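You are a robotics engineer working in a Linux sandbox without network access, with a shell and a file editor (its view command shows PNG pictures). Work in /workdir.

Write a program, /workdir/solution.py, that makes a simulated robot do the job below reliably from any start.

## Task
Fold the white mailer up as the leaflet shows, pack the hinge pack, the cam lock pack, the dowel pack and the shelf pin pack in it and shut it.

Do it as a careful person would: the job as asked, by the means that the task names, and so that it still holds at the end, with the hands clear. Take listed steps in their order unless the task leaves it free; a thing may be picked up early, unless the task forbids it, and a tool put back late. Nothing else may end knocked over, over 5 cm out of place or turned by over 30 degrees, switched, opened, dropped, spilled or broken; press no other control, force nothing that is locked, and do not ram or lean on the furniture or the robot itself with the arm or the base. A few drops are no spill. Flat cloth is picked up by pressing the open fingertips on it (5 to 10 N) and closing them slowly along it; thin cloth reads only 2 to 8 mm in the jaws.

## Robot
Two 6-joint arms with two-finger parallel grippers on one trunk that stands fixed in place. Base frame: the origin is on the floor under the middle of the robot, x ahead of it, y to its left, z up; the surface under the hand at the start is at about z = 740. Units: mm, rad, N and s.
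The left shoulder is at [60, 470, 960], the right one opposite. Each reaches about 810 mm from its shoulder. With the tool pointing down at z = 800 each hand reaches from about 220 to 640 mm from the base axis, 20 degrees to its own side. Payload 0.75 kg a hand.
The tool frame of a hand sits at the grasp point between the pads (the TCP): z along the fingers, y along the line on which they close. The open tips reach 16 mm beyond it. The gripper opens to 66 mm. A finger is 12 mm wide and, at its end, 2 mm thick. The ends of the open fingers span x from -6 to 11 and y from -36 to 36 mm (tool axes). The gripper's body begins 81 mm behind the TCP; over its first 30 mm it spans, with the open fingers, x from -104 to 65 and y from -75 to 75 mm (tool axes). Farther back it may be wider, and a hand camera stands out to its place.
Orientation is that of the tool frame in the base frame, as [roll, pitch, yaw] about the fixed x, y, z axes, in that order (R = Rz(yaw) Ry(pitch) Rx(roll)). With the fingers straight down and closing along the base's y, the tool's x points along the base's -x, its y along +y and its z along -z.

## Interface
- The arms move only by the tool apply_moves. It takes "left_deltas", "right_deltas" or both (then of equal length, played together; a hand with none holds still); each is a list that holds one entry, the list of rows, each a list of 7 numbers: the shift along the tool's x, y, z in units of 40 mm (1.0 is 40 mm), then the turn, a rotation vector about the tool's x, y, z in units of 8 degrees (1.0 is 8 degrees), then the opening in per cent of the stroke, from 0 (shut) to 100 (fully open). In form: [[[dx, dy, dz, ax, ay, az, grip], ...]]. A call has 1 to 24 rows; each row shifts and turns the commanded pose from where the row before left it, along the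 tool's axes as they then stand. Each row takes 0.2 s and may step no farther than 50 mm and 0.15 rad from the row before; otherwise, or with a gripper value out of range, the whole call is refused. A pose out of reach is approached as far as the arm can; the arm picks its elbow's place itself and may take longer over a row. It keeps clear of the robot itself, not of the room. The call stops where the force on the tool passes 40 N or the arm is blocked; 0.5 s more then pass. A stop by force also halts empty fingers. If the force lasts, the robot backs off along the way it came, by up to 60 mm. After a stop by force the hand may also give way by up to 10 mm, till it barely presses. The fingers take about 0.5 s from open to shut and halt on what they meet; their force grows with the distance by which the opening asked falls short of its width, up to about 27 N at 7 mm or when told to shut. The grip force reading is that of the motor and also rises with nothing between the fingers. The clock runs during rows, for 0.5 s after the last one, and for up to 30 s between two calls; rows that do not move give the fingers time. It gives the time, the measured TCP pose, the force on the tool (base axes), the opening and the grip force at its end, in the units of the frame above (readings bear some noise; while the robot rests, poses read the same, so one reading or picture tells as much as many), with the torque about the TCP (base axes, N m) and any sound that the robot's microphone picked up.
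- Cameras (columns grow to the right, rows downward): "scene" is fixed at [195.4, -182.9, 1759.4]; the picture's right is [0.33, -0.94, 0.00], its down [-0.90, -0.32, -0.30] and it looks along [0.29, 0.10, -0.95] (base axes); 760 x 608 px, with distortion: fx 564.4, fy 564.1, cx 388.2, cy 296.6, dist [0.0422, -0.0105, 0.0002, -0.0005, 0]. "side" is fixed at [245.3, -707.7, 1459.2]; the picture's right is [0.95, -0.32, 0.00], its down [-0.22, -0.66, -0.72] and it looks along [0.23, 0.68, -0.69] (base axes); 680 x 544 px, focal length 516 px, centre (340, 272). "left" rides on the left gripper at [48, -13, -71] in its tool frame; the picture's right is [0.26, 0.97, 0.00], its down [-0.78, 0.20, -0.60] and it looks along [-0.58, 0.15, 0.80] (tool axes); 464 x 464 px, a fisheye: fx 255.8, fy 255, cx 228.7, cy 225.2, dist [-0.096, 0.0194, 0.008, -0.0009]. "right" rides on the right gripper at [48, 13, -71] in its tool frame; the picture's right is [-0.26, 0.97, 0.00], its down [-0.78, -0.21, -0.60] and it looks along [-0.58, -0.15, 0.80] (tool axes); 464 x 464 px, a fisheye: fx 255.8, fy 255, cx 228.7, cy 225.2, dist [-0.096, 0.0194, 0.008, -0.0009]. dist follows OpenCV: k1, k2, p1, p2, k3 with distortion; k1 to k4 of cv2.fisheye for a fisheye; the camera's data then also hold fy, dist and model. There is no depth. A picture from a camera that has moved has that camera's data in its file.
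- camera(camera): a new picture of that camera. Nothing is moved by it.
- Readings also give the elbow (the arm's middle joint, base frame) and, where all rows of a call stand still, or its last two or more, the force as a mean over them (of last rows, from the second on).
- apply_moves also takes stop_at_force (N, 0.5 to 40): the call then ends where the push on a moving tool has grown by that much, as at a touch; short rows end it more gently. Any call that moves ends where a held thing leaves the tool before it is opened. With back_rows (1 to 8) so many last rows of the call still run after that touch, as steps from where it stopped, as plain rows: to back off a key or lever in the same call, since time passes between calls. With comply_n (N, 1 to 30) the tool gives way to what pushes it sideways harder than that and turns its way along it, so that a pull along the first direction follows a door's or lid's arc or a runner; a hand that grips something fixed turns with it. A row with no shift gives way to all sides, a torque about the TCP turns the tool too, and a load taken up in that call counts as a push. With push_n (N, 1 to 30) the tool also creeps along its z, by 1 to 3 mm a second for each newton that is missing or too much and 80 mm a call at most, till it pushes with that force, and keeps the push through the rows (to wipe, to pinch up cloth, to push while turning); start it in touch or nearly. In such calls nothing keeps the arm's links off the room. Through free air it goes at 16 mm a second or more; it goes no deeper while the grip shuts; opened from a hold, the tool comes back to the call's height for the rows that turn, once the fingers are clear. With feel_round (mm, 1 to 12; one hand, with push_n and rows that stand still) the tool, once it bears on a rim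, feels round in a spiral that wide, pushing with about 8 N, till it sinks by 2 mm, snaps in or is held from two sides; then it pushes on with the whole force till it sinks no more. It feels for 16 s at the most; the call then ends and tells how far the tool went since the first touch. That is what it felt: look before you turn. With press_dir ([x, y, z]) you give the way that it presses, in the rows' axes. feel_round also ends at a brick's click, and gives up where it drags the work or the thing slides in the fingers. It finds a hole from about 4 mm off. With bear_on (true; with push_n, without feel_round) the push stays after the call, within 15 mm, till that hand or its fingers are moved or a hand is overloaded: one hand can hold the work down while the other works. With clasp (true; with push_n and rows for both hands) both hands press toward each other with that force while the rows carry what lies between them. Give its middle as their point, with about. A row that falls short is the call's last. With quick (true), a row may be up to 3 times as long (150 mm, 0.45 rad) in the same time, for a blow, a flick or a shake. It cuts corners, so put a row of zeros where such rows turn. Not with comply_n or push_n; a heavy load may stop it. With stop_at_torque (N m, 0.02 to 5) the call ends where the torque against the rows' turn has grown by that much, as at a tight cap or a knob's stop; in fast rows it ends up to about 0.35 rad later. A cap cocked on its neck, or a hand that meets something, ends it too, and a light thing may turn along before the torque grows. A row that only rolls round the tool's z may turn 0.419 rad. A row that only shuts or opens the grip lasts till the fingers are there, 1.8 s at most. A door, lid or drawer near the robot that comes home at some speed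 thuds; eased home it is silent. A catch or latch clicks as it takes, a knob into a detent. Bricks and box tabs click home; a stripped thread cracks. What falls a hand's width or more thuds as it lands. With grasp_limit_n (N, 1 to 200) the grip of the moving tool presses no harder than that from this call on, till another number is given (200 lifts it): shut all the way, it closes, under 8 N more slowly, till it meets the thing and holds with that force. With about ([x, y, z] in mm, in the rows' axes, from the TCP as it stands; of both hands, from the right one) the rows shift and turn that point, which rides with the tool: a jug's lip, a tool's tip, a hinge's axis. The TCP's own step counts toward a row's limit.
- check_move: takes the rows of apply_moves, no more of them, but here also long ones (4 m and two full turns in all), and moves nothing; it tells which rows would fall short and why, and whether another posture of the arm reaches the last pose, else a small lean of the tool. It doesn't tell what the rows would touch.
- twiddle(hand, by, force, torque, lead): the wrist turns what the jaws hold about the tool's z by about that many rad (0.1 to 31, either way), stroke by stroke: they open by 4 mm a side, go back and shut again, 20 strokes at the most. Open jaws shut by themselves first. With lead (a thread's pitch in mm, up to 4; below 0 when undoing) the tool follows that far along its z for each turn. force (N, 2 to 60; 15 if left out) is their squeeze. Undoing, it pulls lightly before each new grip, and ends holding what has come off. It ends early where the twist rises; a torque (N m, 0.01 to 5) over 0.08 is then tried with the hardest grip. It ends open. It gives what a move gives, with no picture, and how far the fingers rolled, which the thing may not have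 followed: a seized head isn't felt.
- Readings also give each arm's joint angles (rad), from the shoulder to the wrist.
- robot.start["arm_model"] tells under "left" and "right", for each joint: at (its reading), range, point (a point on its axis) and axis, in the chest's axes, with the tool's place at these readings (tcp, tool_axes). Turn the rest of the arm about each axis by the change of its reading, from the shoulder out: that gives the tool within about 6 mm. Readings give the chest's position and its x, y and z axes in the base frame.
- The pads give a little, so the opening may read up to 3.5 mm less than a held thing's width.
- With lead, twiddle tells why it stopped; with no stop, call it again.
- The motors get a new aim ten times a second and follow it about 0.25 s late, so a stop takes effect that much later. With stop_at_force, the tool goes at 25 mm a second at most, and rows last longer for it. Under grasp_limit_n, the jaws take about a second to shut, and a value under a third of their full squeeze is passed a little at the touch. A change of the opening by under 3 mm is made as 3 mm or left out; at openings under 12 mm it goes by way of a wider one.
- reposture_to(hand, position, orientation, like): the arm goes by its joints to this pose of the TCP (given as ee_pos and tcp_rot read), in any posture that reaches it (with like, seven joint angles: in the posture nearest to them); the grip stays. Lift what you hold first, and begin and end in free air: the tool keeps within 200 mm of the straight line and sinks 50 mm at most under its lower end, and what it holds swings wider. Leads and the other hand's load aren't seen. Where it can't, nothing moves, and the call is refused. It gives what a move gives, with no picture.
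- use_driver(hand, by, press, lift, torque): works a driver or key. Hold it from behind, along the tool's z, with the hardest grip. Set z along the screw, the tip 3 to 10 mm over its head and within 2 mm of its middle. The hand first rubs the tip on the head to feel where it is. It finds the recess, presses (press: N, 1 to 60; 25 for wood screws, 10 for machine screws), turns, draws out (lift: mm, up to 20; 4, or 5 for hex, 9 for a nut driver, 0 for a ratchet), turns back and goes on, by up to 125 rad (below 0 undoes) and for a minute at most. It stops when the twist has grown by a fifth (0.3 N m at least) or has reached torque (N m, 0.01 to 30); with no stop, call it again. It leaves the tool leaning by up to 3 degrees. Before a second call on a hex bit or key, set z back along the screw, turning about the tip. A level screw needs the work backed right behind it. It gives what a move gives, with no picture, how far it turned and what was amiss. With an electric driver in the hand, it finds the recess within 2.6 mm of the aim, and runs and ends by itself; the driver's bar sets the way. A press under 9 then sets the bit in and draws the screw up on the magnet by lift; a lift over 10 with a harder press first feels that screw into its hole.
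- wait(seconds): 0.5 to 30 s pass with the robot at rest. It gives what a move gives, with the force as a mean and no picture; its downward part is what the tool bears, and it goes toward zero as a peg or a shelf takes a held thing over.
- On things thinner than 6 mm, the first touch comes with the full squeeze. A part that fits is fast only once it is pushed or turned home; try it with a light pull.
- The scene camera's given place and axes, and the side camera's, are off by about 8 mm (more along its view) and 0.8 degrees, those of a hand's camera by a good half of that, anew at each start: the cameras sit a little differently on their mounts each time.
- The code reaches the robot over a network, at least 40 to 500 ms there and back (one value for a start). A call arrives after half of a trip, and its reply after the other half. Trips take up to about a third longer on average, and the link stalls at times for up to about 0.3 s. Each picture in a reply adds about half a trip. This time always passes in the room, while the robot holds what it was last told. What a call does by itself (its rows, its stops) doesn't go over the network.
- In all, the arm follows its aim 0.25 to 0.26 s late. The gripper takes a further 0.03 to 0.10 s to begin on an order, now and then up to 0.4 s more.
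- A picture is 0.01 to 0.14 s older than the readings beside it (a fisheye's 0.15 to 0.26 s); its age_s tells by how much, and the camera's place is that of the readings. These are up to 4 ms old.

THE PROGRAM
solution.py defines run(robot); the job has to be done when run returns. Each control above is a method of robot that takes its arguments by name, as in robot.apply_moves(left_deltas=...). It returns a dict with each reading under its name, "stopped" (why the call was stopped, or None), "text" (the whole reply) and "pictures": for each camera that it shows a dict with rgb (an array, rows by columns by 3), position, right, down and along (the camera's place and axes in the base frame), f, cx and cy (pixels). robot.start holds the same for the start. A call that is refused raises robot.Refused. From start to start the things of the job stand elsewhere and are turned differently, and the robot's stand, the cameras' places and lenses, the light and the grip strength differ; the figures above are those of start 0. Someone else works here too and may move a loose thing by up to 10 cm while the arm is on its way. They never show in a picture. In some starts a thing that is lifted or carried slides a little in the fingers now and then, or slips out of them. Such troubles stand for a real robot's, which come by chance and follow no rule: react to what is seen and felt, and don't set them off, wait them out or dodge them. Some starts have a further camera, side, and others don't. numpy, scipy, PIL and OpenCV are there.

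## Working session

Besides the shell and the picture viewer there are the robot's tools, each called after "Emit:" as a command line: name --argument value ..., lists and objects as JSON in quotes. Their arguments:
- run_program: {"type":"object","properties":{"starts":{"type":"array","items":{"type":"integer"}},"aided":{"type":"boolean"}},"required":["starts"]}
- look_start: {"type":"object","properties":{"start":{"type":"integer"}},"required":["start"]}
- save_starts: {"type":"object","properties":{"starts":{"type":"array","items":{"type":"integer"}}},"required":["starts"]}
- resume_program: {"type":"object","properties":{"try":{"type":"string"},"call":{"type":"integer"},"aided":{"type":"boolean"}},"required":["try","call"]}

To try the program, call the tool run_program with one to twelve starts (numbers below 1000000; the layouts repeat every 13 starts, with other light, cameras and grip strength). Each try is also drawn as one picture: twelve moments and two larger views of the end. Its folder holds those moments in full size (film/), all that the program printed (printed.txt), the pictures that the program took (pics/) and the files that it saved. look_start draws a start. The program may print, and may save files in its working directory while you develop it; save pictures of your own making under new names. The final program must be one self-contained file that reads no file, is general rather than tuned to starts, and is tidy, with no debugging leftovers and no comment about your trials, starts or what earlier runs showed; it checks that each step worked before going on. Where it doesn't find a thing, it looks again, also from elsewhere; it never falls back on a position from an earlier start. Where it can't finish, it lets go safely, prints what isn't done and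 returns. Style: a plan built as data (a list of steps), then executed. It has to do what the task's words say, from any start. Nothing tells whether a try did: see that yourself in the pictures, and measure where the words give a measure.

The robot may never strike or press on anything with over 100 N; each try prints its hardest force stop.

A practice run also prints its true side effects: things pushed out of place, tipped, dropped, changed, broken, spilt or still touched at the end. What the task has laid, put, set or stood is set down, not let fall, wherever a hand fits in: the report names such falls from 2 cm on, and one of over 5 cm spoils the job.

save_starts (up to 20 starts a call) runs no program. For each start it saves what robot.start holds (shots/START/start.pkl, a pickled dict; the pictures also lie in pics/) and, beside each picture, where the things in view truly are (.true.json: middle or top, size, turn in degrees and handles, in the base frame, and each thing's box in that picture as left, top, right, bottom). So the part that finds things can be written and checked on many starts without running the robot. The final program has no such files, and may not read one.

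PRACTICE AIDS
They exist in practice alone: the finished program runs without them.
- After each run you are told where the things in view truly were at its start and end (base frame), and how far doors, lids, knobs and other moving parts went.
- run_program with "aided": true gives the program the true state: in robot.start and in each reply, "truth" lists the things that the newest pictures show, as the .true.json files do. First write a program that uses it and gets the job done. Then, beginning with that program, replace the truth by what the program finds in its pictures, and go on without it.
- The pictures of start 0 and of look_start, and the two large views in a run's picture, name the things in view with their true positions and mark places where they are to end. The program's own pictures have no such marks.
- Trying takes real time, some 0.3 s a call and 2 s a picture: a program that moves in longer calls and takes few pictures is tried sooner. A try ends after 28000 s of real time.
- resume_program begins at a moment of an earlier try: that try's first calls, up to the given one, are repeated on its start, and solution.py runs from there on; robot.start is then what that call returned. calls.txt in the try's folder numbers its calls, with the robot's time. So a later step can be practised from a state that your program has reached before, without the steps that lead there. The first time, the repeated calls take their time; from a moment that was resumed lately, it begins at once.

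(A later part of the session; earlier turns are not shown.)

View /workdir/runs/083_start46/film.png

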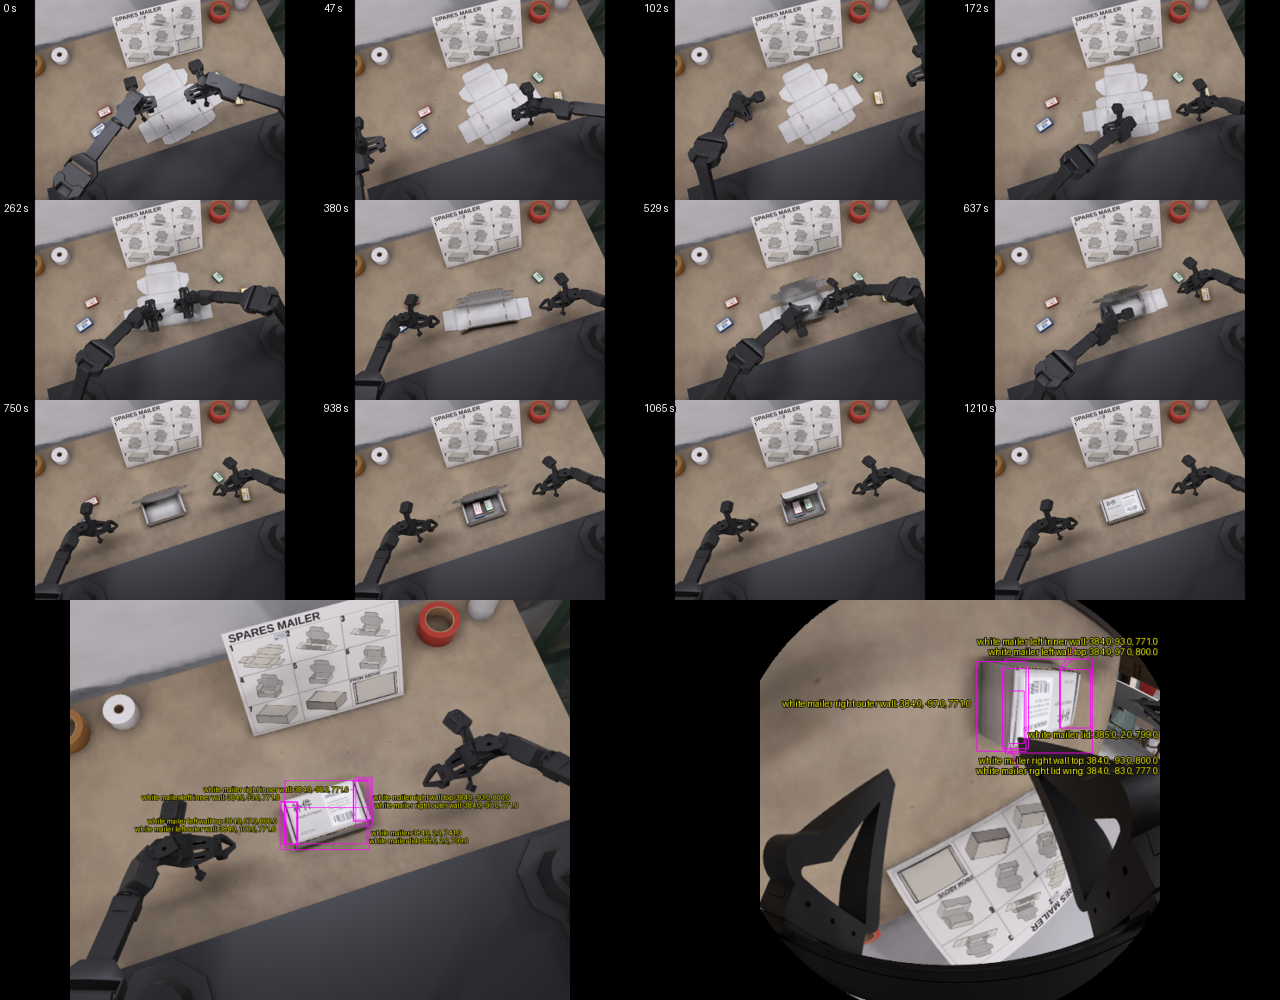

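```bash
cd /workdir; cat dev/vision.py dev/track.py dev/packs.py
```

```text
# ---------------------------------------------------------------- seeing the flat blank and the fingers
FINGER_EDGES = np.array([(7.8, 0.5, 16.4), (-2.1, 0.05, 15.6), (19, 25.5, -39), (-26.5, 6.9, -52.5)])
POSE_SCALE = np.array([1, 1, 1, 0.005, 0.005, 0.005])


def card_images(view):
    """How white each pixel is (1 for lit card), and where no part of the robot is in the way."""
    smooth = cv2.GaussianBlur(view.rgb.astype(np.float32), (0, 0), 0.7)
    white = 0.6 * smooth[..., 2] + 0.4 * smooth[..., 1]
    level = np.percentile(white, 97)
    dark = cv2.morphologyEx((smooth.max(2) < 0.36 * level).astype(np.uint8), cv2.MORPH_OPEN, np.ones((7, 7), np.uint8))
    return white / level, 1 - cv2.dilate(dark, np.ones((7, 7), np.uint8)).astype(np.float32)


def find_edges(view, pose, image, clear, points, tangents, inside, reach, contrast=0.05):
    """Searches across each model edge for the steepest fall in the image, seen from inside."""
    uv = view.project(points, pose)
    t = view.project(points + 0.5 * tangents, pose) - uv
    t /= np.linalg.norm(t, axis=1, keepdims=True) + 1e-9
    n = np.column_stack([t[:, 1], -t[:, 0]])
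    n *= np.where(np.sum(n * (uv - view.project(inside, pose)), 1) < 0, -1, 1)[:, None]
    s = np.arange(-reach - 1, reach + 1.01, 0.5)
    line = uv[:, None] + n[:, None] * s[None, :, None]
    profile = sum(pixels_at(image, line + k * t[:, None]) for k in (-1, 0, 1)) / 3
    free = pixels_at(clear, line) > 0.99
    fall = (profile[:, :-2] - profile[:, 2:]) * (free[:, :-2] & free[:, 2:])
    k = np.clip(np.argmax(fall * (1 - 0.3 * (s[1:-1] / (reach + 1)) ** 2), 1), 1, fall.shape[1] - 2)
    a, b, c = (fall[np.arange(len(k)), k + j] for j in (-1, 0, 1))
    offset = s[k + 1] + 0.25 * np.clip((a - c) / np.minimum(a - 2 * b + c, -1e-6), -2, 2)
    found = (b > contrast) & (a > 0) & (c > 0) & (b >= a) & (b >= c) & free[:, len(s) // 2]
    return uv + n * offset[:, None], n, found


def fit_camera(view, pose, image, clear, points, tangents, inside, reaches, leash=None):
    """Moves a camera's pose till known edges lie on the picture's. Gives pose, information, inliers."""
    first = pose
    for reach in reaches:
        target, n, found = find_edges(view, pose, image, clear, points, tangents, inside, reach)
        if found.sum() < 15:
            return pose, np.zeros((6, 6)), 0

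        def misfit(x):
            p, R = nudged(pose, x)
            gaps = np.sum((view.project(points[found], (p, R)) - target[found]) * n[found], 1)
            return np.r_[gaps, 0 * x if leash is None else np.r_[p - first[0], rlog(R @ first[1].T)] * leash]

        fit = least_squares(misfit, np.zeros(6), loss='cauchy', f_scale=reach / 4, x_scale=POSE_SCALE)
        pose = nudged(pose, fit.x)
    return pose, fit.jac[:-6].T @ fit.jac[:-6], int(np.sum(np.abs(fit.fun[:-6]) < 0.7))


def camera_from_blank(view, mailer, search):
    """The true pose of a camera, from its picture of the flat blank. search: degrees to try."""
    white, clear = card_images(view)
    points, normals = outline_samples()
    points, normals = mailer.at(points), mailer.along(normals)
    pose = view.p, view.R
    for step, count in ((2.0, int(search / 2)), (0.7, 2 if search else 0)):
        angles = np.radians(step * np.arange(-count, count + 1))
        pairs = np.stack([points - 3 * step * normals, points + 3 * step * normals])[:, ::2]
        pivot = pose[0] + pose[1] @ [0, -15, 80]
        turns = Rot.from_rotvec(np.stack(np.meshgrid(angles, angles, angles), -1).reshape(-1, 3)).as_matrix()
        poses = [(pivot + turn @ (pose[0] - pivot), turn @ pose[1]) for turn in turns]

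        def contrast(candidate):
            uv = view.project(pairs, candidate)
            inner, outer = pixels_at(white, uv)
            return np.sum(np.clip(inner - outer, -0.2, 0.2) * pixels_at(clear, uv).min(0))

        pose = max(poses, key=contrast)
    return fit_camera(view, pose, white, clear, points, np.cross(UP, normals), points - normals, (10, 7, 4, 3, 2))


def camera_from_fingers(view, mount, opening):
    """The true pose of a hand camera in its tool frame, from the outline of the open fingers."""
    near, far, back, root = FINGER_EDGES
    points, tangents, inside = [], [], []
    for s in (1, -1):
        flip, shift = np.array([1, s, 1]), np.array([0, opening / 2, 0])
        for a, b, parts in ((near, far, (0.25, 0.5, 0.75)), (near, back, np.linspace(0.06, 0.7, 10)),
                            (far, root, np.linspace(0.06, 0.8, 10))):
            for u in parts:
                points.append((a + u * (b - a) + shift) * flip)
                tangents.append(unit(b - a) * flip)
                inside.append((FINGER_EDGES.mean(0) + shift) * flip)
    grey = cv2.GaussianBlur(view.rgb.astype(np.float32).mean(2), (0, 0), 0.7)
    darkness = -np.minimum(grey / np.percentile(grey, 90), 0.62)
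    pose = mount
    for image, reaches in ((darkness, (28, 20, 12, 6)), (-grey / np.percentile(grey, 90), (3, 2))):
        pose, information, count = fit_camera(view, pose, image, np.ones_like(grey), np.array(points), np.array(tangents),
                                              np.array(inside), reaches, 0.15 / np.array([4, 4, 4, 0.006, 0.006, 0.006]))
    return pose, information, count


def find_blank(view):
    """Searches a picture for the flat blank. Gives the mailer and the share of its outline seen."""
    white, clear = card_images(view)
    mm = 4.0
    grid = np.stack(np.meshgrid(np.arange(-200, 1100, mm), np.arange(-800, 800, mm), [TABLE + CARD], indexing='ij'), -1)[:, :, 0]
    white, clear = pixels_at(white, view.project(grid)), pixels_at(clear, view.project(grid)) > 0.99
    points, normals = outline_samples(8.0)
    best = (-np.inf, None)
    xs, ys = np.meshgrid(np.arange(200, 600, mm), np.arange(-300, 300, mm), indexing='ij')
    i0, j0 = np.rint((np.array([200, -300]) - grid[0, 0, :2]) / mm).astype(int)
    for yaw in np.radians(np.arange(-180, 180, 3.0)):
        inner, outer = (np.rint((points + d * normals) @ rz(yaw).T / mm).astype(int) for d in (-7, 7))
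        score = np.zeros(xs.shape, np.float32)
        for a, b in zip(inner, outer):
            wa, wb = (np.s_[i0 + c[0]:i0 + c[0] + xs.shape[0], j0 + c[1]:j0 + c[1] + xs.shape[1]] for c in (a, b))
            score += np.clip(white[wa] - white[wb], -0.15, 0.15) * (clear[wa] & clear[wb])
        k = np.unravel_index(np.argmax(score), score.shape)
        if score[k] > best[0]:
            best = score[k], Mailer(xs[k], ys[k], yaw)
    return best[1], best[0] / (0.15 * len(points))

# ---------------------------------------------------------------- following the mailer as it is folded
PANEL_NAMES = list(PANELS)
RIM_STEP = 6.0
LEAST_CLARITY = 0.36
FOLD_RANGES = {'front': (0, 110), 'back': (0, 100), 'lid': (-14, 94), 'flap': (0, 124), 'ear': (-40, 110), 'wing': (-8, 128),
               'outer': (0, 92), 'top': (0, 92), 'inner': (0, 92)}


def panel_map():
    """The blank drawn at two pixels a millimetre: the number of the panel at each, or -1."""
    image = np.full((1200, 1200), -1, np.int16)
    for number, (*_, corners) in enumerate(PANELS.values()):
        cv2.fillPoly(image, [np.rint(np.array(corners) * 2 + 600).astype(np.int32)], number)
    return image


PANEL_MAP = panel_map()


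def panel_at(points):
    return PANEL_MAP[tuple(np.clip(points[..., k] * 2 + 600.5, 0, 1199).astype(int) for k in (1, 0))]


def panel_rims():
    """Points round each panel, on both faces and on the fluted cut edge between them:
    place, outward direction, the panel, and the panel that hinges there or -1."""
    rims = []
    lines = [corners + corners[:1] for *_, corners in PANELS.values()] + [slot[::-s] * (s, 1) for slot in SLOTS for s in (1, -1)]
    for number, line in enumerate(lines):
        number *= number < len(PANELS)
        for a, b in zip(np.array(line[:-1], float), np.array(line[1:], float)):
            count = int(np.linalg.norm(b - a) / RIM_STEP + 0.2)
            for u in (np.arange(count) + 0.5) / count:
                point, outward = np.append(a + u * (b - a), 0), np.cross(np.append(unit(b - a), 0), UP)
                parent, child = sorted((number, panel_at(point + outward)))
                hinge = child if parent >= 0 and PANEL_NAMES[parent] == PANELS[PANEL_NAMES[child]][0] else -1
                rims += [(point + face * CARD / 2 * UP, outward, number, hinge) for face in (1, -1, 0)
                         if face or hinge < 0 and abs(outward[1]) > 0.6]
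    return [np.array(column) for column in zip(*rims)]


RIM, RIM_OUT, RIM_PANEL, RIM_HINGE = panel_rims()
FLUTED = RIM[:, 2] == 0


def rims_of(mailer):
    """The rim points in the room with their tangents, and the panels' frames."""
    p, R = (np.array(part) for part in zip(*mailer.frames().values()))
    turn = R[RIM_PANEL]
    return p[RIM_PANEL] + np.einsum('nij,nj->ni', turn, RIM), np.einsum('nij,nj->ni', turn, np.cross(UP, RIM_OUT)), p, R


class Edges:
    """The edges in a picture, each by how clearly it stands out from those beside it."""

    def __init__(self, view):
        self.view = view
        log = np.log(cv2.GaussianBlur(view.rgb.astype(np.float32), (0, 0), 0.8) + 30)
        gx, gy = (cv2.Sobel(log, cv2.CV_32F, *order) / 8 for order in ((1, 0), (0, 1)))
        tensor = np.stack([gx * gx, 2 * gx * gy, gy * gy], -1).mean(2)
        tensor /= cv2.dilate(tensor[..., 0] + tensor[..., 2], np.ones((5, 5)))[..., None] + 0.018 ** 2
        grain = cv2.cornerMinEigenVal(np.log(cv2.GaussianBlur(view.rgb[..., 0].astype(np.float32), (0, 0), 0.6) + 30), 3)
        flutes = np.clip(np.sqrt(np.abs(grain)) / 0.07 - 0.25, 0, 1.3)
        images = np.dstack([tensor, 3 * (flutes - cv2.GaussianBlur(flutes, (0, 0), 4))])
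        self.images = {blur: cv2.GaussianBlur(images, (0, 0), blur) * max(blur, 1) for blur in (0.5, 1.5)}

    def strength(self, uv, normals, fluted, blur=0.5):
        """A rim shows as a change across it, cut flutes as a row of dashes."""
        x, y, (xx, xy, yy, flutes) = normals[..., 0], normals[..., 1], np.moveaxis(pixels_at(self.images[blur], uv), -1, 0)
        across = xx * x * x + xy * x * y + yy * y * y
        return np.where(fluted, flutes, across - 0.5 * (xx + yy - across))

    def project(self, points, tangents):
        """Pixels, normals and pixels a millimetre (one at the most) of points on lines."""
        uv = self.view.project(points)
        along = self.view.project(points + tangents) - uv
        length = np.linalg.norm(along, axis=1) + 1e-9
        return uv, along[:, ::-1] * (1, -1) / length[:, None], np.minimum(length, 1.0)

    def in_sight(self, mailer, rims):
        """Which rim points the camera sees, their pixels, the normals there, and how much each counts."""
        points, tangents, p, R = rims
        eye = np.einsum('kij,ki->kj', R, self.view.p - p)
        sight = eye[RIM_PANEL] - RIM
        facing, thickness = sight[:, 2] * RIM[:, 2] > 0, np.sum(sight * RIM_OUT, 1) * CARD * self.view.focal[0] / np.sum(sight ** 2, 1)
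        bent = np.abs(list(mailer.folds.values()))[RIM_HINGE] > 25
        seen = np.flatnonzero(np.where(RIM_HINGE < 0, facing | (thickness > 0.8), facing & bent))
        inner = points[seen] - 2 * np.einsum('nij,nj->ni', R[RIM_PANEL[seen]], RIM_OUT[seen])
        local, numbers = (inner - p[:, None]) @ R, np.arange(len(p))[:, None]
        share = local[..., 2] / (local[..., 2] - eye[:, 2:])
        crossing = panel_at(local + share[..., None] * (eye[:, None] - local))
        seen = seen[~np.any((share > 0) & (share < 1) & (crossing == numbers) & (RIM_PANEL[seen] != numbers), 0)]
        seen = seen[pixels_at(self.view.clear, self.view.project(points[seen])) > 0.99]
        uv, normals, weights = self.project(points[seen], tangents[seen])
        for kind in (FLUTED[seen], ~FLUTED[seen]):
            crowd = np.exp(-cdist(uv[kind], uv[kind], 'sqeuclidean').astype(np.float32).clip(0, 200) / 12) @ weights[kind]
            weights[kind] /= np.maximum(crowd, 1)
        return seen, uv, normals, weights


def match(pictures, mailer, blur=0.5, par=0.2):
    """By how much the edges at the mailer's rims are stronger than par, and how many of them are in sight."""
    rims, total, count = rims_of(mailer), 0.0, 1e-9
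    for edges in pictures:
        seen, uv, normals, weights = edges.in_sight(mailer, rims)
        total, count = total + weights @ (edges.strength(uv, normals, FLUTED[seen], blur) - par), count + weights.sum()
    return total, count


def search_pose(pictures, mailer, doubtful, reach, degrees):
    """Tries the mailer at all places and turns within reach. Gives the best three that lie well apart."""
    rims, middle, turns = rims_of(mailer), mailer.at((0, 0, 0)), np.radians(np.arange(-degrees, degrees + 1, 2.0))
    sure = np.all(rims[0] == rims_of(mailer.folded(dict.fromkeys(doubtful, 200.0)))[0], 1)
    shifts = np.stack(np.meshgrid(*[np.arange(-reach, reach + 1, 3.0)] * 2, [0.0]), -1).reshape(-1, 1, 3)
    scores, found = np.zeros((len(turns), len(shifts))), []
    for edges in pictures:
        seen, _, _, weights = edges.in_sight(mailer, rims)
        seen, weights = seen[sure[seen]][::2], weights[sure[seen]][::2]
        for score, turn in zip(scores, turns):
            points = middle + (rims[0][seen] - middle) @ rz(turn).T
            normals = edges.project(points, rims[1][seen] @ rz(turn).T)[1]
            score += edges.strength(edges.view.project(points + shifts), normals, FLUTED[seen], 1.5) @ weights
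    for _ in range(3):
        turn, shift = np.unravel_index(np.argmax(scores), scores.shape)
        found.append(Mailer(*(middle + shifts[shift, 0])[:2], mailer.yaw + turns[turn], mailer.folds))
        scores[:, np.linalg.norm(shifts - shifts[shift], axis=2)[:, 0] < 7] = -np.inf
    return found


def refine(pictures, mailer, expected, spreads, widths):
    """Draws the rims onto the nearby edges by moving the mailer and those folds that have a spread (degrees)."""
    names, offsets = list(spreads), np.arange(-9, 9.1, 0.5)
    leash = np.r_[1e-4, 1e-4, 1e-4, [spreads[name] ** -2.0 for name in names], [4.0] * 3 * len(pictures)]
    size = 3 + len(names)

    def moved(x):
        return Mailer(mailer.x + x[0], mailer.y + x[1], mailer.yaw + np.radians(x[2]), mailer.folds).folded(
            {name: mailer.folds[name] + change for name, change in zip(names, x[3:])})

    for width in widths:
        rims, slopes, profiles = rims_of(mailer), [], []
        changes = np.array([rims_of(moved(0.1 * x))[0] for x in np.eye(size)])
        for k, edges in enumerate(pictures):
            seen, uv, normals, weights = edges.in_sight(mailer, rims)
            view, slope = edges.view, np.zeros((len(leash), len(seen)))
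            slope[:size] = np.sum((view.project(changes[:, seen]) - uv) * normals, -1) / 0.1
            for axis in range(3 * view.fisheye):
                turned = view.p, rexp(np.radians(0.1) * np.eye(3)[axis]) @ view.R
                slope[size + 3 * k + axis] = np.sum((view.project(rims[0][seen], turned) - uv) * normals, -1) / 0.1
            slopes.append(slope.T)
            profiles.append(weights[:, None] * np.maximum(edges.strength(
                uv[:, None] + offsets[:, None] * normals[:, None], normals[:, None], FLUTED[seen, None]), 0) ** 2)
        slopes, profiles, x = np.vstack(slopes), np.vstack(profiles), np.zeros(len(leash))
        home = np.r_[0, 0, 0, [expected.folds[name] - mailer.folds[name] for name in names], [0] * 3 * len(pictures)]
        for _ in range(12):
            pulls = 0.1 * profiles * np.exp(-0.5 * ((offsets - (slopes @ x)[:, None]) / width) ** 2) / width ** 2
            x = np.linalg.solve(slopes.T * pulls.sum(1) @ slopes + np.diag(leash), slopes.T @ (pulls @ offsets) + leash * home)
        mailer = moved(x)
    return mailer


def follow_mailer(views, before, hopes, reach=21.0, degrees=8.0, locked=()):
    """The mailer as the pictures show it, and how strong the edges at its rims are on average.
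    hopes: for the folds that may have changed, the angles that they should have now. locked: those that cannot change."""
    hopes = {name: hope for name, hope in hopes.items() if name not in locked}
    pictures, expected = [Edges(view) for view in views], before.folded(hopes)
    spreads = {name: 30.0 if name in hopes else 3.0 for name, fold in expected.folds.items()
               if name in hopes or fold and name not in locked}

    def merit(mailer, blur=0.5):
        surprise = sum(min(abs(mailer.folds[name] - hope) / 15, 1) for name, hope in hopes.items())
        return match(pictures, mailer, blur)[0] - 3 * surprise

    def scan(mailer, blur):
        for name in sorted(hopes, key=PANEL_NAMES.index):
            low, high = FOLD_RANGES[name.split()[-1]]
            tries = [mailer.folded({name: fold}) for fold in np.arange(low, high + 1, 2.0 if name in ('back', 'lid') else 4.0)]
            mailer = max([mailer] + tries, key=lambda shape: merit(shape, blur))
        return mailer

    places = search_pose(pictures[:1] if reach > 50 else pictures, expected, hopes, reach, degrees)
    starts = [expected, before, places[0].folded(before.folds)] + [scan(mailer, 1.5) for mailer in places]
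    best = max((refine(pictures, mailer, expected, spreads, (2.0, 1.2)) for mailer in starts), key=merit)
    best = refine(pictures, scan(best, 0.5), expected, spreads, (1.2, 0.8))
    total, count = match(pictures, best, par=0.0)
    return best, total / count

# ---------------------------------------------------------------- finding the packs
# name: length, width and height, and how the carton's colour (log red/green, log green/blue) differs from the table's.
PACKS = {'hinge pack': ((76.0, 45.0, 22.0), (-0.42, -0.49)), 'cam lock pack': ((64.0, 40.0, 18.0), (0.54, -0.03)),
         'dowel pack': ((68.0, 38.0, 18.0), (0.09, 0.5)), 'shelf pin pack': ((55.0, 36.0, 17.0), (-0.47, 0.18))}
WORKTOP = (170.0, 760.0), (-620.0, 620.0)
Pack = namedtuple('Pack', 'x y yaw level score', defaults=(0.0, 1.0))


def pack_images(view, name):
    """How much each pixel has of the carton's colour, and how much of its label's white."""
    log = np.log(cv2.GaussianBlur(view.rgb.astype(np.float32), (0, 0), 0.7) + 12)
    chroma, light = -np.diff(log, axis=2), log[..., 2]
    table = (np.linalg.norm(chroma - (0.12, 0.15), axis=2) < 0.14) & (log[..., 0] > np.log(80))
    if table.mean() < 0.01:
        table[:] = True
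    colour = np.array(PACKS[name][1], np.float32)
    offset = chroma - np.median(chroma[table], 0)
    share = offset @ colour / (colour @ colour) - 0.8 * np.abs(offset @ (colour[::-1] * (1, -1))) / (colour @ colour)
    floor = 0.36 if colour.sum() < -0.5 else 0.12
    tint = np.clip((share - floor) / 0.45, 0, 1).astype(np.float32)
    return tint, np.clip((light - np.median(light[table])) / 0.45, 0, 1) * (1 - tint)


def pack_scores(view, images, name, poses, level, fallen):
    """How well a carton with a white label, at each of these poses, explains the picture. A fallen one may lie label down."""
    length, width, height = PACKS[name][0]
    along = np.linspace(-0.85, 0.85, 7)
    normals = np.repeat([(1.0, 0), (-1, 0), (0, 1), (0, -1)], len(along), 0)
    edge = (normals + np.abs(normals[:, ::-1]) * np.tile(along, 4)[:, None]) * (length / 2, width / 2)
    turn = np.exp(1j * poses[:, 2:])
    edge, normals = (poses[:, :1] + 1j * poses[:, 1:2]) + turn * (edge @ (1, 1j)), turn * (normals @ (1, 1j))
    facing = ((view.p[0] + 1j * view.p[1] - edge) / normals).real > 0

    def seen(image, outward, rise):
        flat = edge + outward * normals
        points = np.stack([flat.real, flat.imag, np.broadcast_to(TABLE + level + rise * height, flat.shape)], -1)
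        return pixels_at(image, view.project(points)).mean(1)

    tint, white = images
    plain = seen(tint, -5.5, 1.0)
    top = 0.3 * seen(white, -5.5, 1.0) - 0.4 * plain
    return (0.5 * seen(tint, -1.6, 1.0) + 0.5 * seen(tint, -1.0, 1 - 0.75 * facing) - 0.8 * seen(tint, 3.0, 1.0 - facing)
            + (np.maximum(top, 0.5 * plain - 0.4) if fallen else top) - 0.2 * seen(white, 3.0, 1.0 - facing))


def find_pack(view, name, fallen, levels=(0.0,)):
    """The best match for a pack in a picture, lying at one of these heights above the table, or None."""
    images = pack_images(view, name)
    count, _, stats, middles = cv2.connectedComponentsWithStats(cv2.dilate((images[0] > 0.4).astype(np.uint8), np.ones((5, 5))))
    best = None
    for k in 1 + np.argsort(-stats[1:, cv2.CC_STAT_AREA])[:8]:
        for level in levels:
            x, y, _ = view.on_plane(middles[k:k + 1], TABLE + level + 12)[0]
            if not (WORKTOP[0][0] < x < WORKTOP[0][1] and WORKTOP[1][0] < y < WORKTOP[1][1]):
                continue
            pose = np.array([x, y, 0.0])
            for step, turn, counts in ((4.0, 12.0, (6, 6, 7)), (1.5, 4.0, (3, 3, 3)), (0.5, 1.0, (2, 2, 3))):
                grid = np.stack(np.meshgrid(*[np.arange(-n, n + 1) for n in counts]), -1).reshape(-1, 3)
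                poses = pose + grid * (step, step, np.radians(turn))
                scores = pack_scores(view, images, name, poses, level, fallen)
                pose = poses[np.argmax(scores)]
            if best is None or scores.max() > best.score:
                best = Pack(*pose, level, scores.max())
    return best if best and best.score > 0.3 else None
```

```bash
cd /workdir; cat dev/motion.py dev/calib.py dev/job.py
```

```text
# ---------------------------------------------------------------- moving
TIP = np.array([2.8, 0.0, 16.0])
STIFFNESS = np.array([75.0, 250, 220, 25, 85, 15])
FRICTION = np.array([0.15, 0.95, 0.75, 0.04, 0.12, 0.06])
SOFTNESS = np.array([[0, 2.5, 2.6, 8, 14, 0], [3.5, 10.5, 7.7, 3.5, 2.5, 5.5]]).T / 1000
SOFTNESS_SPREAD = np.array([[1, 1, 1, 6, 8, 1], [1, 2.5, 2, 2, 1, 3]]).T / 1000

# A way point: the middle of the finger ends, the tool's axes, the opening in mm, mm per row to get there,
# and the force with which the fingers push on what they touch there.
Way = namedtuple('Way', 'p R grip pace push', defaults=(None, 30.0, (0.0, 0.0, 0.0)))


def backed(way, distance, pace=30.0):
    """The same pose, drawn back along the fingers."""
    return Way(way.p - distance * way.R[:, 2], way.R, way.grip, pace)


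def lifted(way, height, pace=30.0):
    return Way(way.p + height * UP, way.R, way.grip, pace)


def parked(hand):
    return Way(np.array([290.0, -480 * SIDE[hand], 985.0]), DOWN, 66.0, 40.0)


class Arm:
    """One arm, with what has been learnt about the errors of its readings and the softness of its joints."""

    def __init__(self, hand, start):
        self.hand = hand
        tool, view = pose_of(start, hand), View(start['pictures'][hand])
        self.given_mount = tool[1].T @ (view.p - tool[0]), tool[1].T @ view.R
        self.errors, self.clear = np.zeros(18), None
        self.command = tool
        self.reading = self.aim = joints_of(start, hand)
        self.drag, self.trim, self.push = np.zeros(6), np.zeros(6), np.zeros(3)
        self.softness, self.rests = SOFTNESS.copy(), []
        self.grip, self.lost = 66.0, True

    def tool(self, q, errors=None):
        e = self.errors if errors is None else errors
        p, R = fk(self.hand, q + e[:6])
        lean, base = rexp(e[9:12]), shoulder(self.hand)
        return lean @ (p - base) + base + e[6:9], lean @ R

    def mount(self, errors=None):
        return nudged(self.given_mount, (self.errors if errors is None else errors)[12:])

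    def camera(self, q, errors=None):
        (p, R), (m, M) = self.tool(q, errors), self.mount(errors)
        return p + R @ m, R @ M

    def tip(self, q=None):
        p, R = self.tool(self.reading if q is None else q)
        return Way(p + R @ TIP, R, self.grip)

    def joints(self, p, R):
        lean, base = rexp(self.errors[9:12]), shoulder(self.hand)
        return ik(self.hand, lean.T @ (p - R @ TIP - base - self.errors[6:9]) + base, lean.T @ R) - self.errors[:6]

    def room(self, p, R):
        """The smallest distance (rad) of any joint from its stop or of the wrist from lying straight."""
        q = self.joints(p, R)
        if np.linalg.norm(self.tip(q).p - p) > 0.5:
            return -1.0
        return min(np.min(q - Q_LOW), np.min(Q_HIGH - q), q[4] - 0.15)

    def learn_softness(self):
        """From a rest in free air: how far each joint sags under load and lags behind its command."""
        self.rests.append((weight_torques(self.hand, self.reading), -self.drag, self.reading - ik(self.hand, *self.command)))
        load, lag, miss = np.transpose(self.rests, (1, 2, 0))
        for j in range(6):
            rows = np.vstack([np.column_stack([load[j], lag[j]]) / 0.002, np.diag(1 / SOFTNESS_SPREAD[j])])
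            self.softness[j] = np.linalg.lstsq(rows, np.r_[miss[j] / 0.002, SOFTNESS[j] / SOFTNESS_SPREAD[j]], rcond=None)[0]

    def restart(self):
        """After a stop the command is only known roughly, from where the arm has sagged to."""
        self.command = fk(self.hand, self.reading - self.softness[:, 0] * weight_torques(self.hand, self.reading))
        self.aim, self.drag, self.push, self.lost = self.reading, np.zeros(6), np.zeros(3), True

    def track(self, ways):
        """Joint angles, opening and push for each row along the way points. The wrist turns as its joints allow."""
        rows, last = [], self.tip(self.aim)._replace(push=self.push)
        for way in ways:
            grip = last.grip if way.grip is None else way.grip
            q0, q1 = self.joints(last.p, last.R), self.joints(way.p, way.R)
            turn = max(np.linalg.norm(rlog(last.R.T @ way.R)), 0.9 * np.max(np.abs(q1 - q0)[3:]))
            count = int(np.ceil(max(np.linalg.norm(way.p - last.p), 300 * turn, 1e-3) / way.pace))
            for u in np.arange(1, count + 1) / count:
                rows.append((self.joints(last.p + u * (way.p - last.p), self.tool(q0 + u * (q1 - q0))[1]), grip,
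                             (1 - u) * np.asarray(last.push) + u * np.asarray(way.push)))
            last = way._replace(grip=grip)
        return rows

    def row(self, q, grip, push):
        """The interface's row toward these joint angles, led by as much as weight, friction and push take away."""
        self.drag = np.clip(self.drag + (q - self.aim) / 0.0012, -1, 1)
        self.aim, self.grip, self.push = q, grip, push
        points, axes, p, R = chain(self.hand, q)
        torques = np.cross(axes, p + R @ TIP - points) @ push / 1000 + FRICTION * self.drag
        slack = np.maximum(self.softness[:, 1] - FRICTION / STIFFNESS, 0)
        lead = (torques / STIFFNESS + slack * np.clip(torques / FRICTION, -1, 1) + self.trim
                - self.softness[:, 0] * weight_torques(self.hand, q))
        p, R = fk(self.hand, np.clip(q + lead, Q_LOW, Q_HIGH))
        p0, R0 = self.command
        shift, turn = R0.T @ (p - p0), rlog(R0.T @ R)
        shift, turn = shift * min(1, 49 / (np.linalg.norm(shift) + 1e-9)), turn * min(1, 0.148 / (np.linalg.norm(turn) + 1e-9))
        self.command = p0 + R0 @ shift, R0 @ rexp(turn)
        return [float(v) for v in (*(shift / 40), *(np.degrees(turn) / 8), np.clip(grip / 0.66, 0, 100))]


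class Body:
    """Both arms and the cameras."""

    def __init__(self, robot):
        self.robot, self.reply, self.clicks = robot, robot.start, 0
        self.arms = {hand: Arm(hand, robot.start) for hand in HANDS}
        self.fixed = {name: None for name in ('scene', 'side') if name in robot.start['pictures']}

    def call(self, control, **arguments):
        """Gives why the call ended early, or None."""
        try:
            self.reply = getattr(self.robot, control)(**arguments)
        except self.robot.Refused as refusal:
            stop = 'refused: %s' % refusal
        else:
            stop = self.reply['stopped'] or ('a pose is out of reach' if 'out of reach' in self.reply['text'] else None)
            self.clicks += sum(line.count('click') for line in self.reply['text'].splitlines() if 'heard' in line)
        for hand, arm in self.arms.items():
            arm.reading = joints_of(self.reply, hand)
            if stop:
                arm.restart()
        return stop

    def reposture(self, hand, way):
        """Goes by the joints, which also makes the commanded pose known."""
        arm = self.arms[hand]
        q = arm.joints(way.p, way.R)
        p, R = fk(hand, q)
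        stop = self.call('reposture_to', hand=hand, position=p.tolist(), like=np.insert(q, 2, 0.0).tolist(),
                         orientation=Rot.from_matrix(R).as_euler('xyz').tolist())
        if stop:
            raise Mishap(stop)
        arm.command, arm.aim, arm.drag, arm.lost = (p, R), q, np.zeros(6), False

    def move(self, squeeze=None, carrying=False, **ways):
        """Takes hands along their way points. Unless something is being carried, card may slide out of the jaws."""
        tracks = {hand: self.arms[hand].track(path) for hand, path in ways.items()}
        options, slides_left = {} if squeeze is None else {'grasp_limit_n': squeeze}, 0 if carrying else 4
        while any(tracks.values()):
            rests = {hand: (arm.aim, arm.grip, arm.push) for hand, arm in self.arms.items()}
            count = min(24, max(map(len, tracks.values())))
            chunks = {hand: (track + [track[-1] if track else rests[hand]] * count)[:count] for hand, track in tracks.items()}
            stop = self.call('apply_moves', **options, **{
                hand + '_deltas': [[self.arms[hand].row(*row) for row in chunk]] for hand, chunk in chunks.items()})
            if stop and not (slides_left and 'held thing' in stop):
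                raise Mishap(stop)
            if stop:
                slides_left -= 1
                done = int(re.search(r'row (\d+)|$', self.reply['text']).group(1) or count) - 1
                tracks = {hand: [chunks[hand][done]] * 2 + tracks[hand][done:] if hand in chunks else [rests[hand]] * 2 for hand in HANDS}
            else:
                tracks = {hand: track[count:] for hand, track in tracks.items()}

    def opening(self, hand):
        return self.reply[hand + '_opening']

    def look(self, camera):
        picture = self.robot.camera(camera=camera)['pictures'][camera]
        if camera in self.arms:
            arm = self.arms[camera]
            return View(picture, arm.camera(arm.reading), arm.clear)
        return View(picture, self.fixed[camera])

    def look_round(self):
        """Pictures of the table: from the fixed cameras, then from ever new places with the hands."""
        self.move(**{hand: [parked(hand)] for hand in HANDS})
        yield from map(self.look, self.fixed)
        for x, y, z in ((330.0, 470.0, 985.0), (460.0, 330.0, 1010.0), (300.0, 260.0, 1010.0)):
            self.move(**{hand: [Way(np.array([x, -y * SIDE[hand], z]), ry(-0.4) @ DOWN, 66.0, 40.0)] * 2 for hand in HANDS})
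            yield from map(self.look, HANDS)

# ---------------------------------------------------------------- calibrating on the flat blank
ARM_SPREAD = np.r_[0.02, 0.02, 0.02, 0.07, 0.07, 0.07, 6, 6, 3, 0.005, 0.005, 0.002, 4, 4, 4.5, 0.006, 0.006, 0.006]
CAMERA_SPREAD = np.r_[8, 8, 12, 0.012, 0.012, 0.012]


def whitener(information, floor):
    spread = 0.3 ** 2 * np.linalg.inv(information + np.diag(1e-6 / POSE_SCALE ** 2)) + np.diag(np.square(floor))
    return np.linalg.inv(np.linalg.cholesky(spread))


class Calibration:
    """Joins pictures of the blank and of the fingers into the errors of the arms and the cameras."""

    def __init__(self, body, mailer):
        self.body, self.mailer = body, mailer
        self.sightings, self.mounts, self.given = [], [], {}

    def add_blank(self, camera, view, search):
        pose, information, count = camera_from_blank(view, self.mailer, search)
        if count < 90:
            return False
        if camera in self.body.arms:
            q, floor = self.body.arms[camera].reading, [0.3] * 3 + [0.0012] * 3
        else:
            q, floor = None, [0.1] * 3 + [0.0001] * 3
            self.given.setdefault(camera, (view.p, view.R))
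        self.sightings.append((camera, q, self.mailer.frame(), pose, whitener(information, floor)))
        return True

    def add_fingers(self, hand, view):
        pose, information, count = camera_from_fingers(view, self.body.arms[hand].mount(), self.body.opening(hand))
        if count >= 30:
            self.mounts.append((hand, pose, whitener(information, [0.5] * 3 + [0.004] * 3)))

    def solve(self):
        arms, cameras = self.body.arms, list(self.given)

        def unpack(x):
            errors = {hand: x[3 + 18 * i:21 + 18 * i] * ARM_SPREAD for i, hand in enumerate(HANDS)}
            fixed = {c: nudged(self.given[c], x[39 + 6 * i:45 + 6 * i] * CAMERA_SPREAD) for i, c in enumerate(cameras)}
            return Mailer(x[0], x[1], x[2] / 100), errors, fixed

        def misfit(x):
            mailer, errors, fixed = unpack(x)
            p, R = mailer.frame()
            parts = [x[3:]]
            for camera, q, (p0, R0), seen, weight in self.sightings:
                c, C = fixed[camera] if q is None else arms[camera].camera(q, errors[camera])
                parts.append(weight @ pose_gap((p0 + R0 @ R.T @ (c - p), R0 @ R.T @ C), seen))
            for hand, seen, weight in self.mounts:
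                parts.append(weight @ pose_gap(arms[hand].mount(errors[hand]), seen))
            return np.concatenate(parts)

        x = np.r_[self.mailer.x, self.mailer.y, self.mailer.yaw * 100, np.zeros(36 + 6 * len(cameras))]
        x = least_squares(misfit, x).x
        fit = least_squares(misfit, x, loss='soft_l1', f_scale=2.0)
        self.mailer, errors, fixed = unpack(fit.x)
        self.body.fixed.update(fixed)
        for hand in HANDS:
            arms[hand].errors = errors[hand]


def survey_ways(arm, mailer):
    """Poses with very different wrist angles from which the hand camera sees the blank."""
    s, ways = SIDE[arm.hand], []
    middle = mailer.at((0, 50, 0))
    for turn, lean, tilt, distance in ((0.9, 0.35, 0.0, 250), (0.0, 0.15, 0.35, 200), (-0.3, 0.0, 0.2, 130), (0.8, 0.1, -0.4, 170),
                                          (1.9, 0.15, 0.25, 160), (1.7, 0.55, -0.1, 130), (1.1, -0.2, 0.0, 120)):
        R = rz(s * turn) @ ry(-lean) @ rx(s * tilt) @ DOWN
        p = middle - R @ [-0.42, 0, 0.9] * distance
        p[0], p[2] = max(p[0], 260), max(p[2], 850)
        while arm.room(p, R) < 0.1 and np.linalg.norm(p - middle) < 400:
            p = p + 10 * unit(shoulder(arm.hand) + [200, 0, 0] - p)
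        if arm.room(p, R) >= 0.1:
            ways.append(Way(p, R, 66.0, 40.0))
    return ways


def calibrate(job):
    """Finds the blank and takes it as a gauge for the arms and the cameras."""
    body = job.body
    body.fixed = dict.fromkeys(body.fixed)
    for hand, arm in body.arms.items():
        arm.errors = np.zeros(18)
        body.reposture(hand, parked(hand))
    mailer = next((mailer for mailer, share in map(find_blank, body.look_round()) if share > 0.4), None)
    if mailer is None:
        raise Mishap('the flat mailer was not found')
    body.move(**{hand: [parked(hand)] for hand in HANDS})
    calibration = Calibration(body, mailer)
    if not any(calibration.add_blank('scene', body.look('scene'), search) for search in (0, 2)):
        raise Mishap('the scene camera does not show the mailer')
    calibration.solve()
    if 'side' in body.fixed:
        calibration.add_blank('side', body.look('side'), 0)
    for hand, arm in body.arms.items():
        views, sightings = [], 0
        for way in survey_ways(arm, calibration.mailer):
            body.move(**{hand: [way] * 3})
            arm.learn_softness()
            views.append(body.look(hand))
            if len(views) <= 2:
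                calibration.add_fingers(hand, views[-1])
            sightings += calibration.add_blank(hand, views[-1], 6 if sightings else 12)
            calibration.solve()
        body.move(**{hand: [parked(hand)]})
        arm.clear = clear_of_hand(views)
        now, clarity = follow_mailer([body.look('scene')], calibration.mailer, {})
        if sightings < 4 or clarity < LEAST_CLARITY or not now.lies_at(calibration.mailer, 2.5, 1.0):
            raise Mishap('the mailer did not stay in place and in sight')
    job.mailer = calibration.mailer

# ---------------------------------------------------------------- working round the mailer
CHISEL = np.array([(x, y, 0) for x in (-5.0, 5.0) for y in (0.0, 2.0)])
ASKEW, SQUARE = Mailer(350, 0, np.radians(-104)), Mailer(370, 0, np.radians(-90))


class Side:
    """The mailer as one hand sees it: x outward on that hand's side, y toward the lid, z above the table."""

    def __init__(self, mailer, hand):
        self.origin = np.array([mailer.x, mailer.y, TABLE])
        self.axes = rz(mailer.yaw) @ np.diag([SIDE[hand], 1.0, 1.0])

    def way(self, point, wrist, camera, grip=0.0, finger=None, pace=30.0, press=None, force=0.0):
        """Brings the finger ends, or the end of the finger on one side, to a point. With press, it is the
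        corner that leads in that direction, and the hand pushes that way with the force."""
        R = aimed(-self.axes @ np.asarray(wrist, float), self.axes @ np.asarray(camera, float))
        p, push = self.origin + self.axes @ np.asarray(point, float), np.zeros(3)
        signs = (1, -1) if finger is None else (np.sign(R[:, 1] @ self.axes @ np.asarray(finger, float)),)
        if finger is not None:
            p = p - R[:, 1] * signs[0] * grip / 2
        if press is not None:
            direction = self.axes @ unit(press)
            p = p - direction * max(np.max(CHISEL * [1, s, 1] @ R.T @ direction) for s in signs)
            push = force * direction
        return Way(p, R, grip, pace, push)

    def place_of(self, way):
        return (way.p - self.origin) @ self.axes

    def spatula(self, point, elevation, turn, pace=10.0, press=None, force=0.0):
        """The lower finger of the open hand, held flat."""
        wrist = leaning(90 - elevation, heading(turn))
        return self.way(point, wrist, np.cross(wrist, UP), 60.0, -UP, pace, press, force)


def on_panel(panel, folds, x, y, face=-1.0):
    """A point on a panel's outer (-1) or inner (1) face as a hand's side sees it, and the direction into the card."""
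    shape = Mailer(0, 0, 0, folds)
    return shape.at((x, y, face * CARD / 2), panel) - TABLE * UP, shape.along(UP, panel)


class Job:
    """What is known of the mailer and the packs, and the moves that all steps share."""

    def __init__(self, robot):
        self.body, self.mailer, self.attempt = Body(robot), None, 0
        self.locked, self.fallen, self.placed = set(), set(), set()
        self.packs, self.spots, self.stowed, self.astray = {}, {}, {}, None

    def side(self, hand):
        return Side(self.mailer, hand)

    def fold(self, name):
        return self.mailer.folds[name]

    def go(self, doing, **moves):
        try:
            self.body.move(**moves)
        except Mishap as mishap:
            raise Mishap('%s: %s' % (doing, mishap)) from None

    def follow(self, doing, hand, ways):
        """Goes from way point to way point against an unknown load, making up for what the arm gives."""
        arm = self.body.arms[hand]
        try:
            for way in ways:
                self.go(doing, **{hand: [way]})
                arm.trim = np.clip(arm.trim + 0.7 * (arm.aim - arm.reading), -0.04, 0.04)
        finally:
            arm.trim = np.zeros(6)

    def dwell(self, seconds):
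        self.body.call('wait', seconds=seconds)

    def here(self, hand):
        arm = self.body.arms[hand]
        return arm.tip(arm.aim)

    def ready(self, hand):
        """Beside the mailer, where the hand camera sees it."""
        if self.mailer and self.mailer.lies_at(SQUARE, 130, 25):
            way = self.side(hand).way((250, -30, 150), leaning(36, (1, -0.15, 0)), (0.3, -1, 0), None, pace=40)
            if self.body.arms[hand].room(way.p, way.R) > 0.05:
                return way
        return parked(hand)

    def toward(self, hand, way):
        """The way to a pose; a wrist that has far to turn does so beside the mailer."""
        arm = self.body.arms[hand]
        if np.max(np.abs(arm.joints(way.p, way.R) - arm.aim)[3:]) < 1.3:
            return [way]
        return self.away(hand, self.here(hand))[:1] + [way._replace(p=self.ready(hand).p, pace=40), way]

    def travel(self, hand, way):
        """The way to a pose above the table, over everything that lies on it."""
        now = self.here(hand)
        if np.linalg.norm(now.p - way.p) < 40 and np.linalg.norm(rlog(now.R.T @ way.R)) < 0.6:
            return [way]
        return [lifted(now, max(TABLE + 120 - now.p[2], 0)), lifted(way, max(TABLE + 120 - way.p[2], 0), 40), way]

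    def away(self, hand, way):
        ready = self.ready(hand)
        return [ready._replace(R=way.R), ready]

    def hold(self, hand, point, wrist, camera=-BACK, force=20.0, above=10.0, grip=0.0, level=CARD):
        """Pins the card to the table with the finger ends."""
        on, now = self.side(hand).way((*point, level), wrist, camera, grip, pace=5, press=-UP), self.here(hand)
        if np.any(self.body.arms[hand].push):
            way_in = [now, backed(now, 10, 10), lifted(backed(now, 10), 50), lifted(on, 60)]
        else:
            way_in = self.toward(hand, backed(on, 120, 40))
        self.go('hold', **{hand: way_in + [lifted(on, above), on, on._replace(push=-UP * force / 2), on._replace(push=-UP * force)]})

    def let_go(self, hand):
        on = self.here(hand)
        self.go('let go', **{hand: [on, backed(on, 10, 10), backed(on, 120)] + self.away(hand, on)})

    def retreat(self):
        """Lets go of everything and draws both hands back."""
        for hand in HANDS:
            with suppress(Mishap):
                self.go('let go', squeeze=200, **{hand: [self.here(hand)._replace(grip=min(self.body.opening(hand) + 24, 66.0))] * 3})
        for hand in HANDS:
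            on = self.here(hand)
            for way in (backed(on, 20, 10), backed(on, 90), *self.away(hand, on)):
                with suppress(Mishap):
                    self.go('draw back', **{hand: [way]})
            self.body.reposture(hand, self.ready(hand))

    def observe(self, hopes=None):
        """Looks at the mailer from above and from both sides. hopes: the folds that have been worked on. Gives the pictures."""
        hopes = {**({'lid': self.fold('lid')} if self.fold('back') > 20 else {}), **(hopes or {})}
        for stand, reach, degrees in ((self.ready, 21, 8), (parked, 120, 40), (self.ready, 21, 8)):
            self.go('look', **{hand: [stand(hand)._replace(grip=66.0)] * 3 for hand in HANDS})
            views = [self.body.look(camera) for camera in ('scene',) + HANDS]
            mailer, clarity = follow_mailer(views, self.mailer, hopes, reach, degrees, self.locked)
            if clarity >= LEAST_CLARITY:
                self.mailer = mailer
                if stand is not parked:
                    break
        else:
            raise Unfinished('the mailer cannot be made out')
        for hand, arm in self.body.arms.items():
            if arm.lost:
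                self.body.reposture(hand, self.ready(hand))
        return views
```

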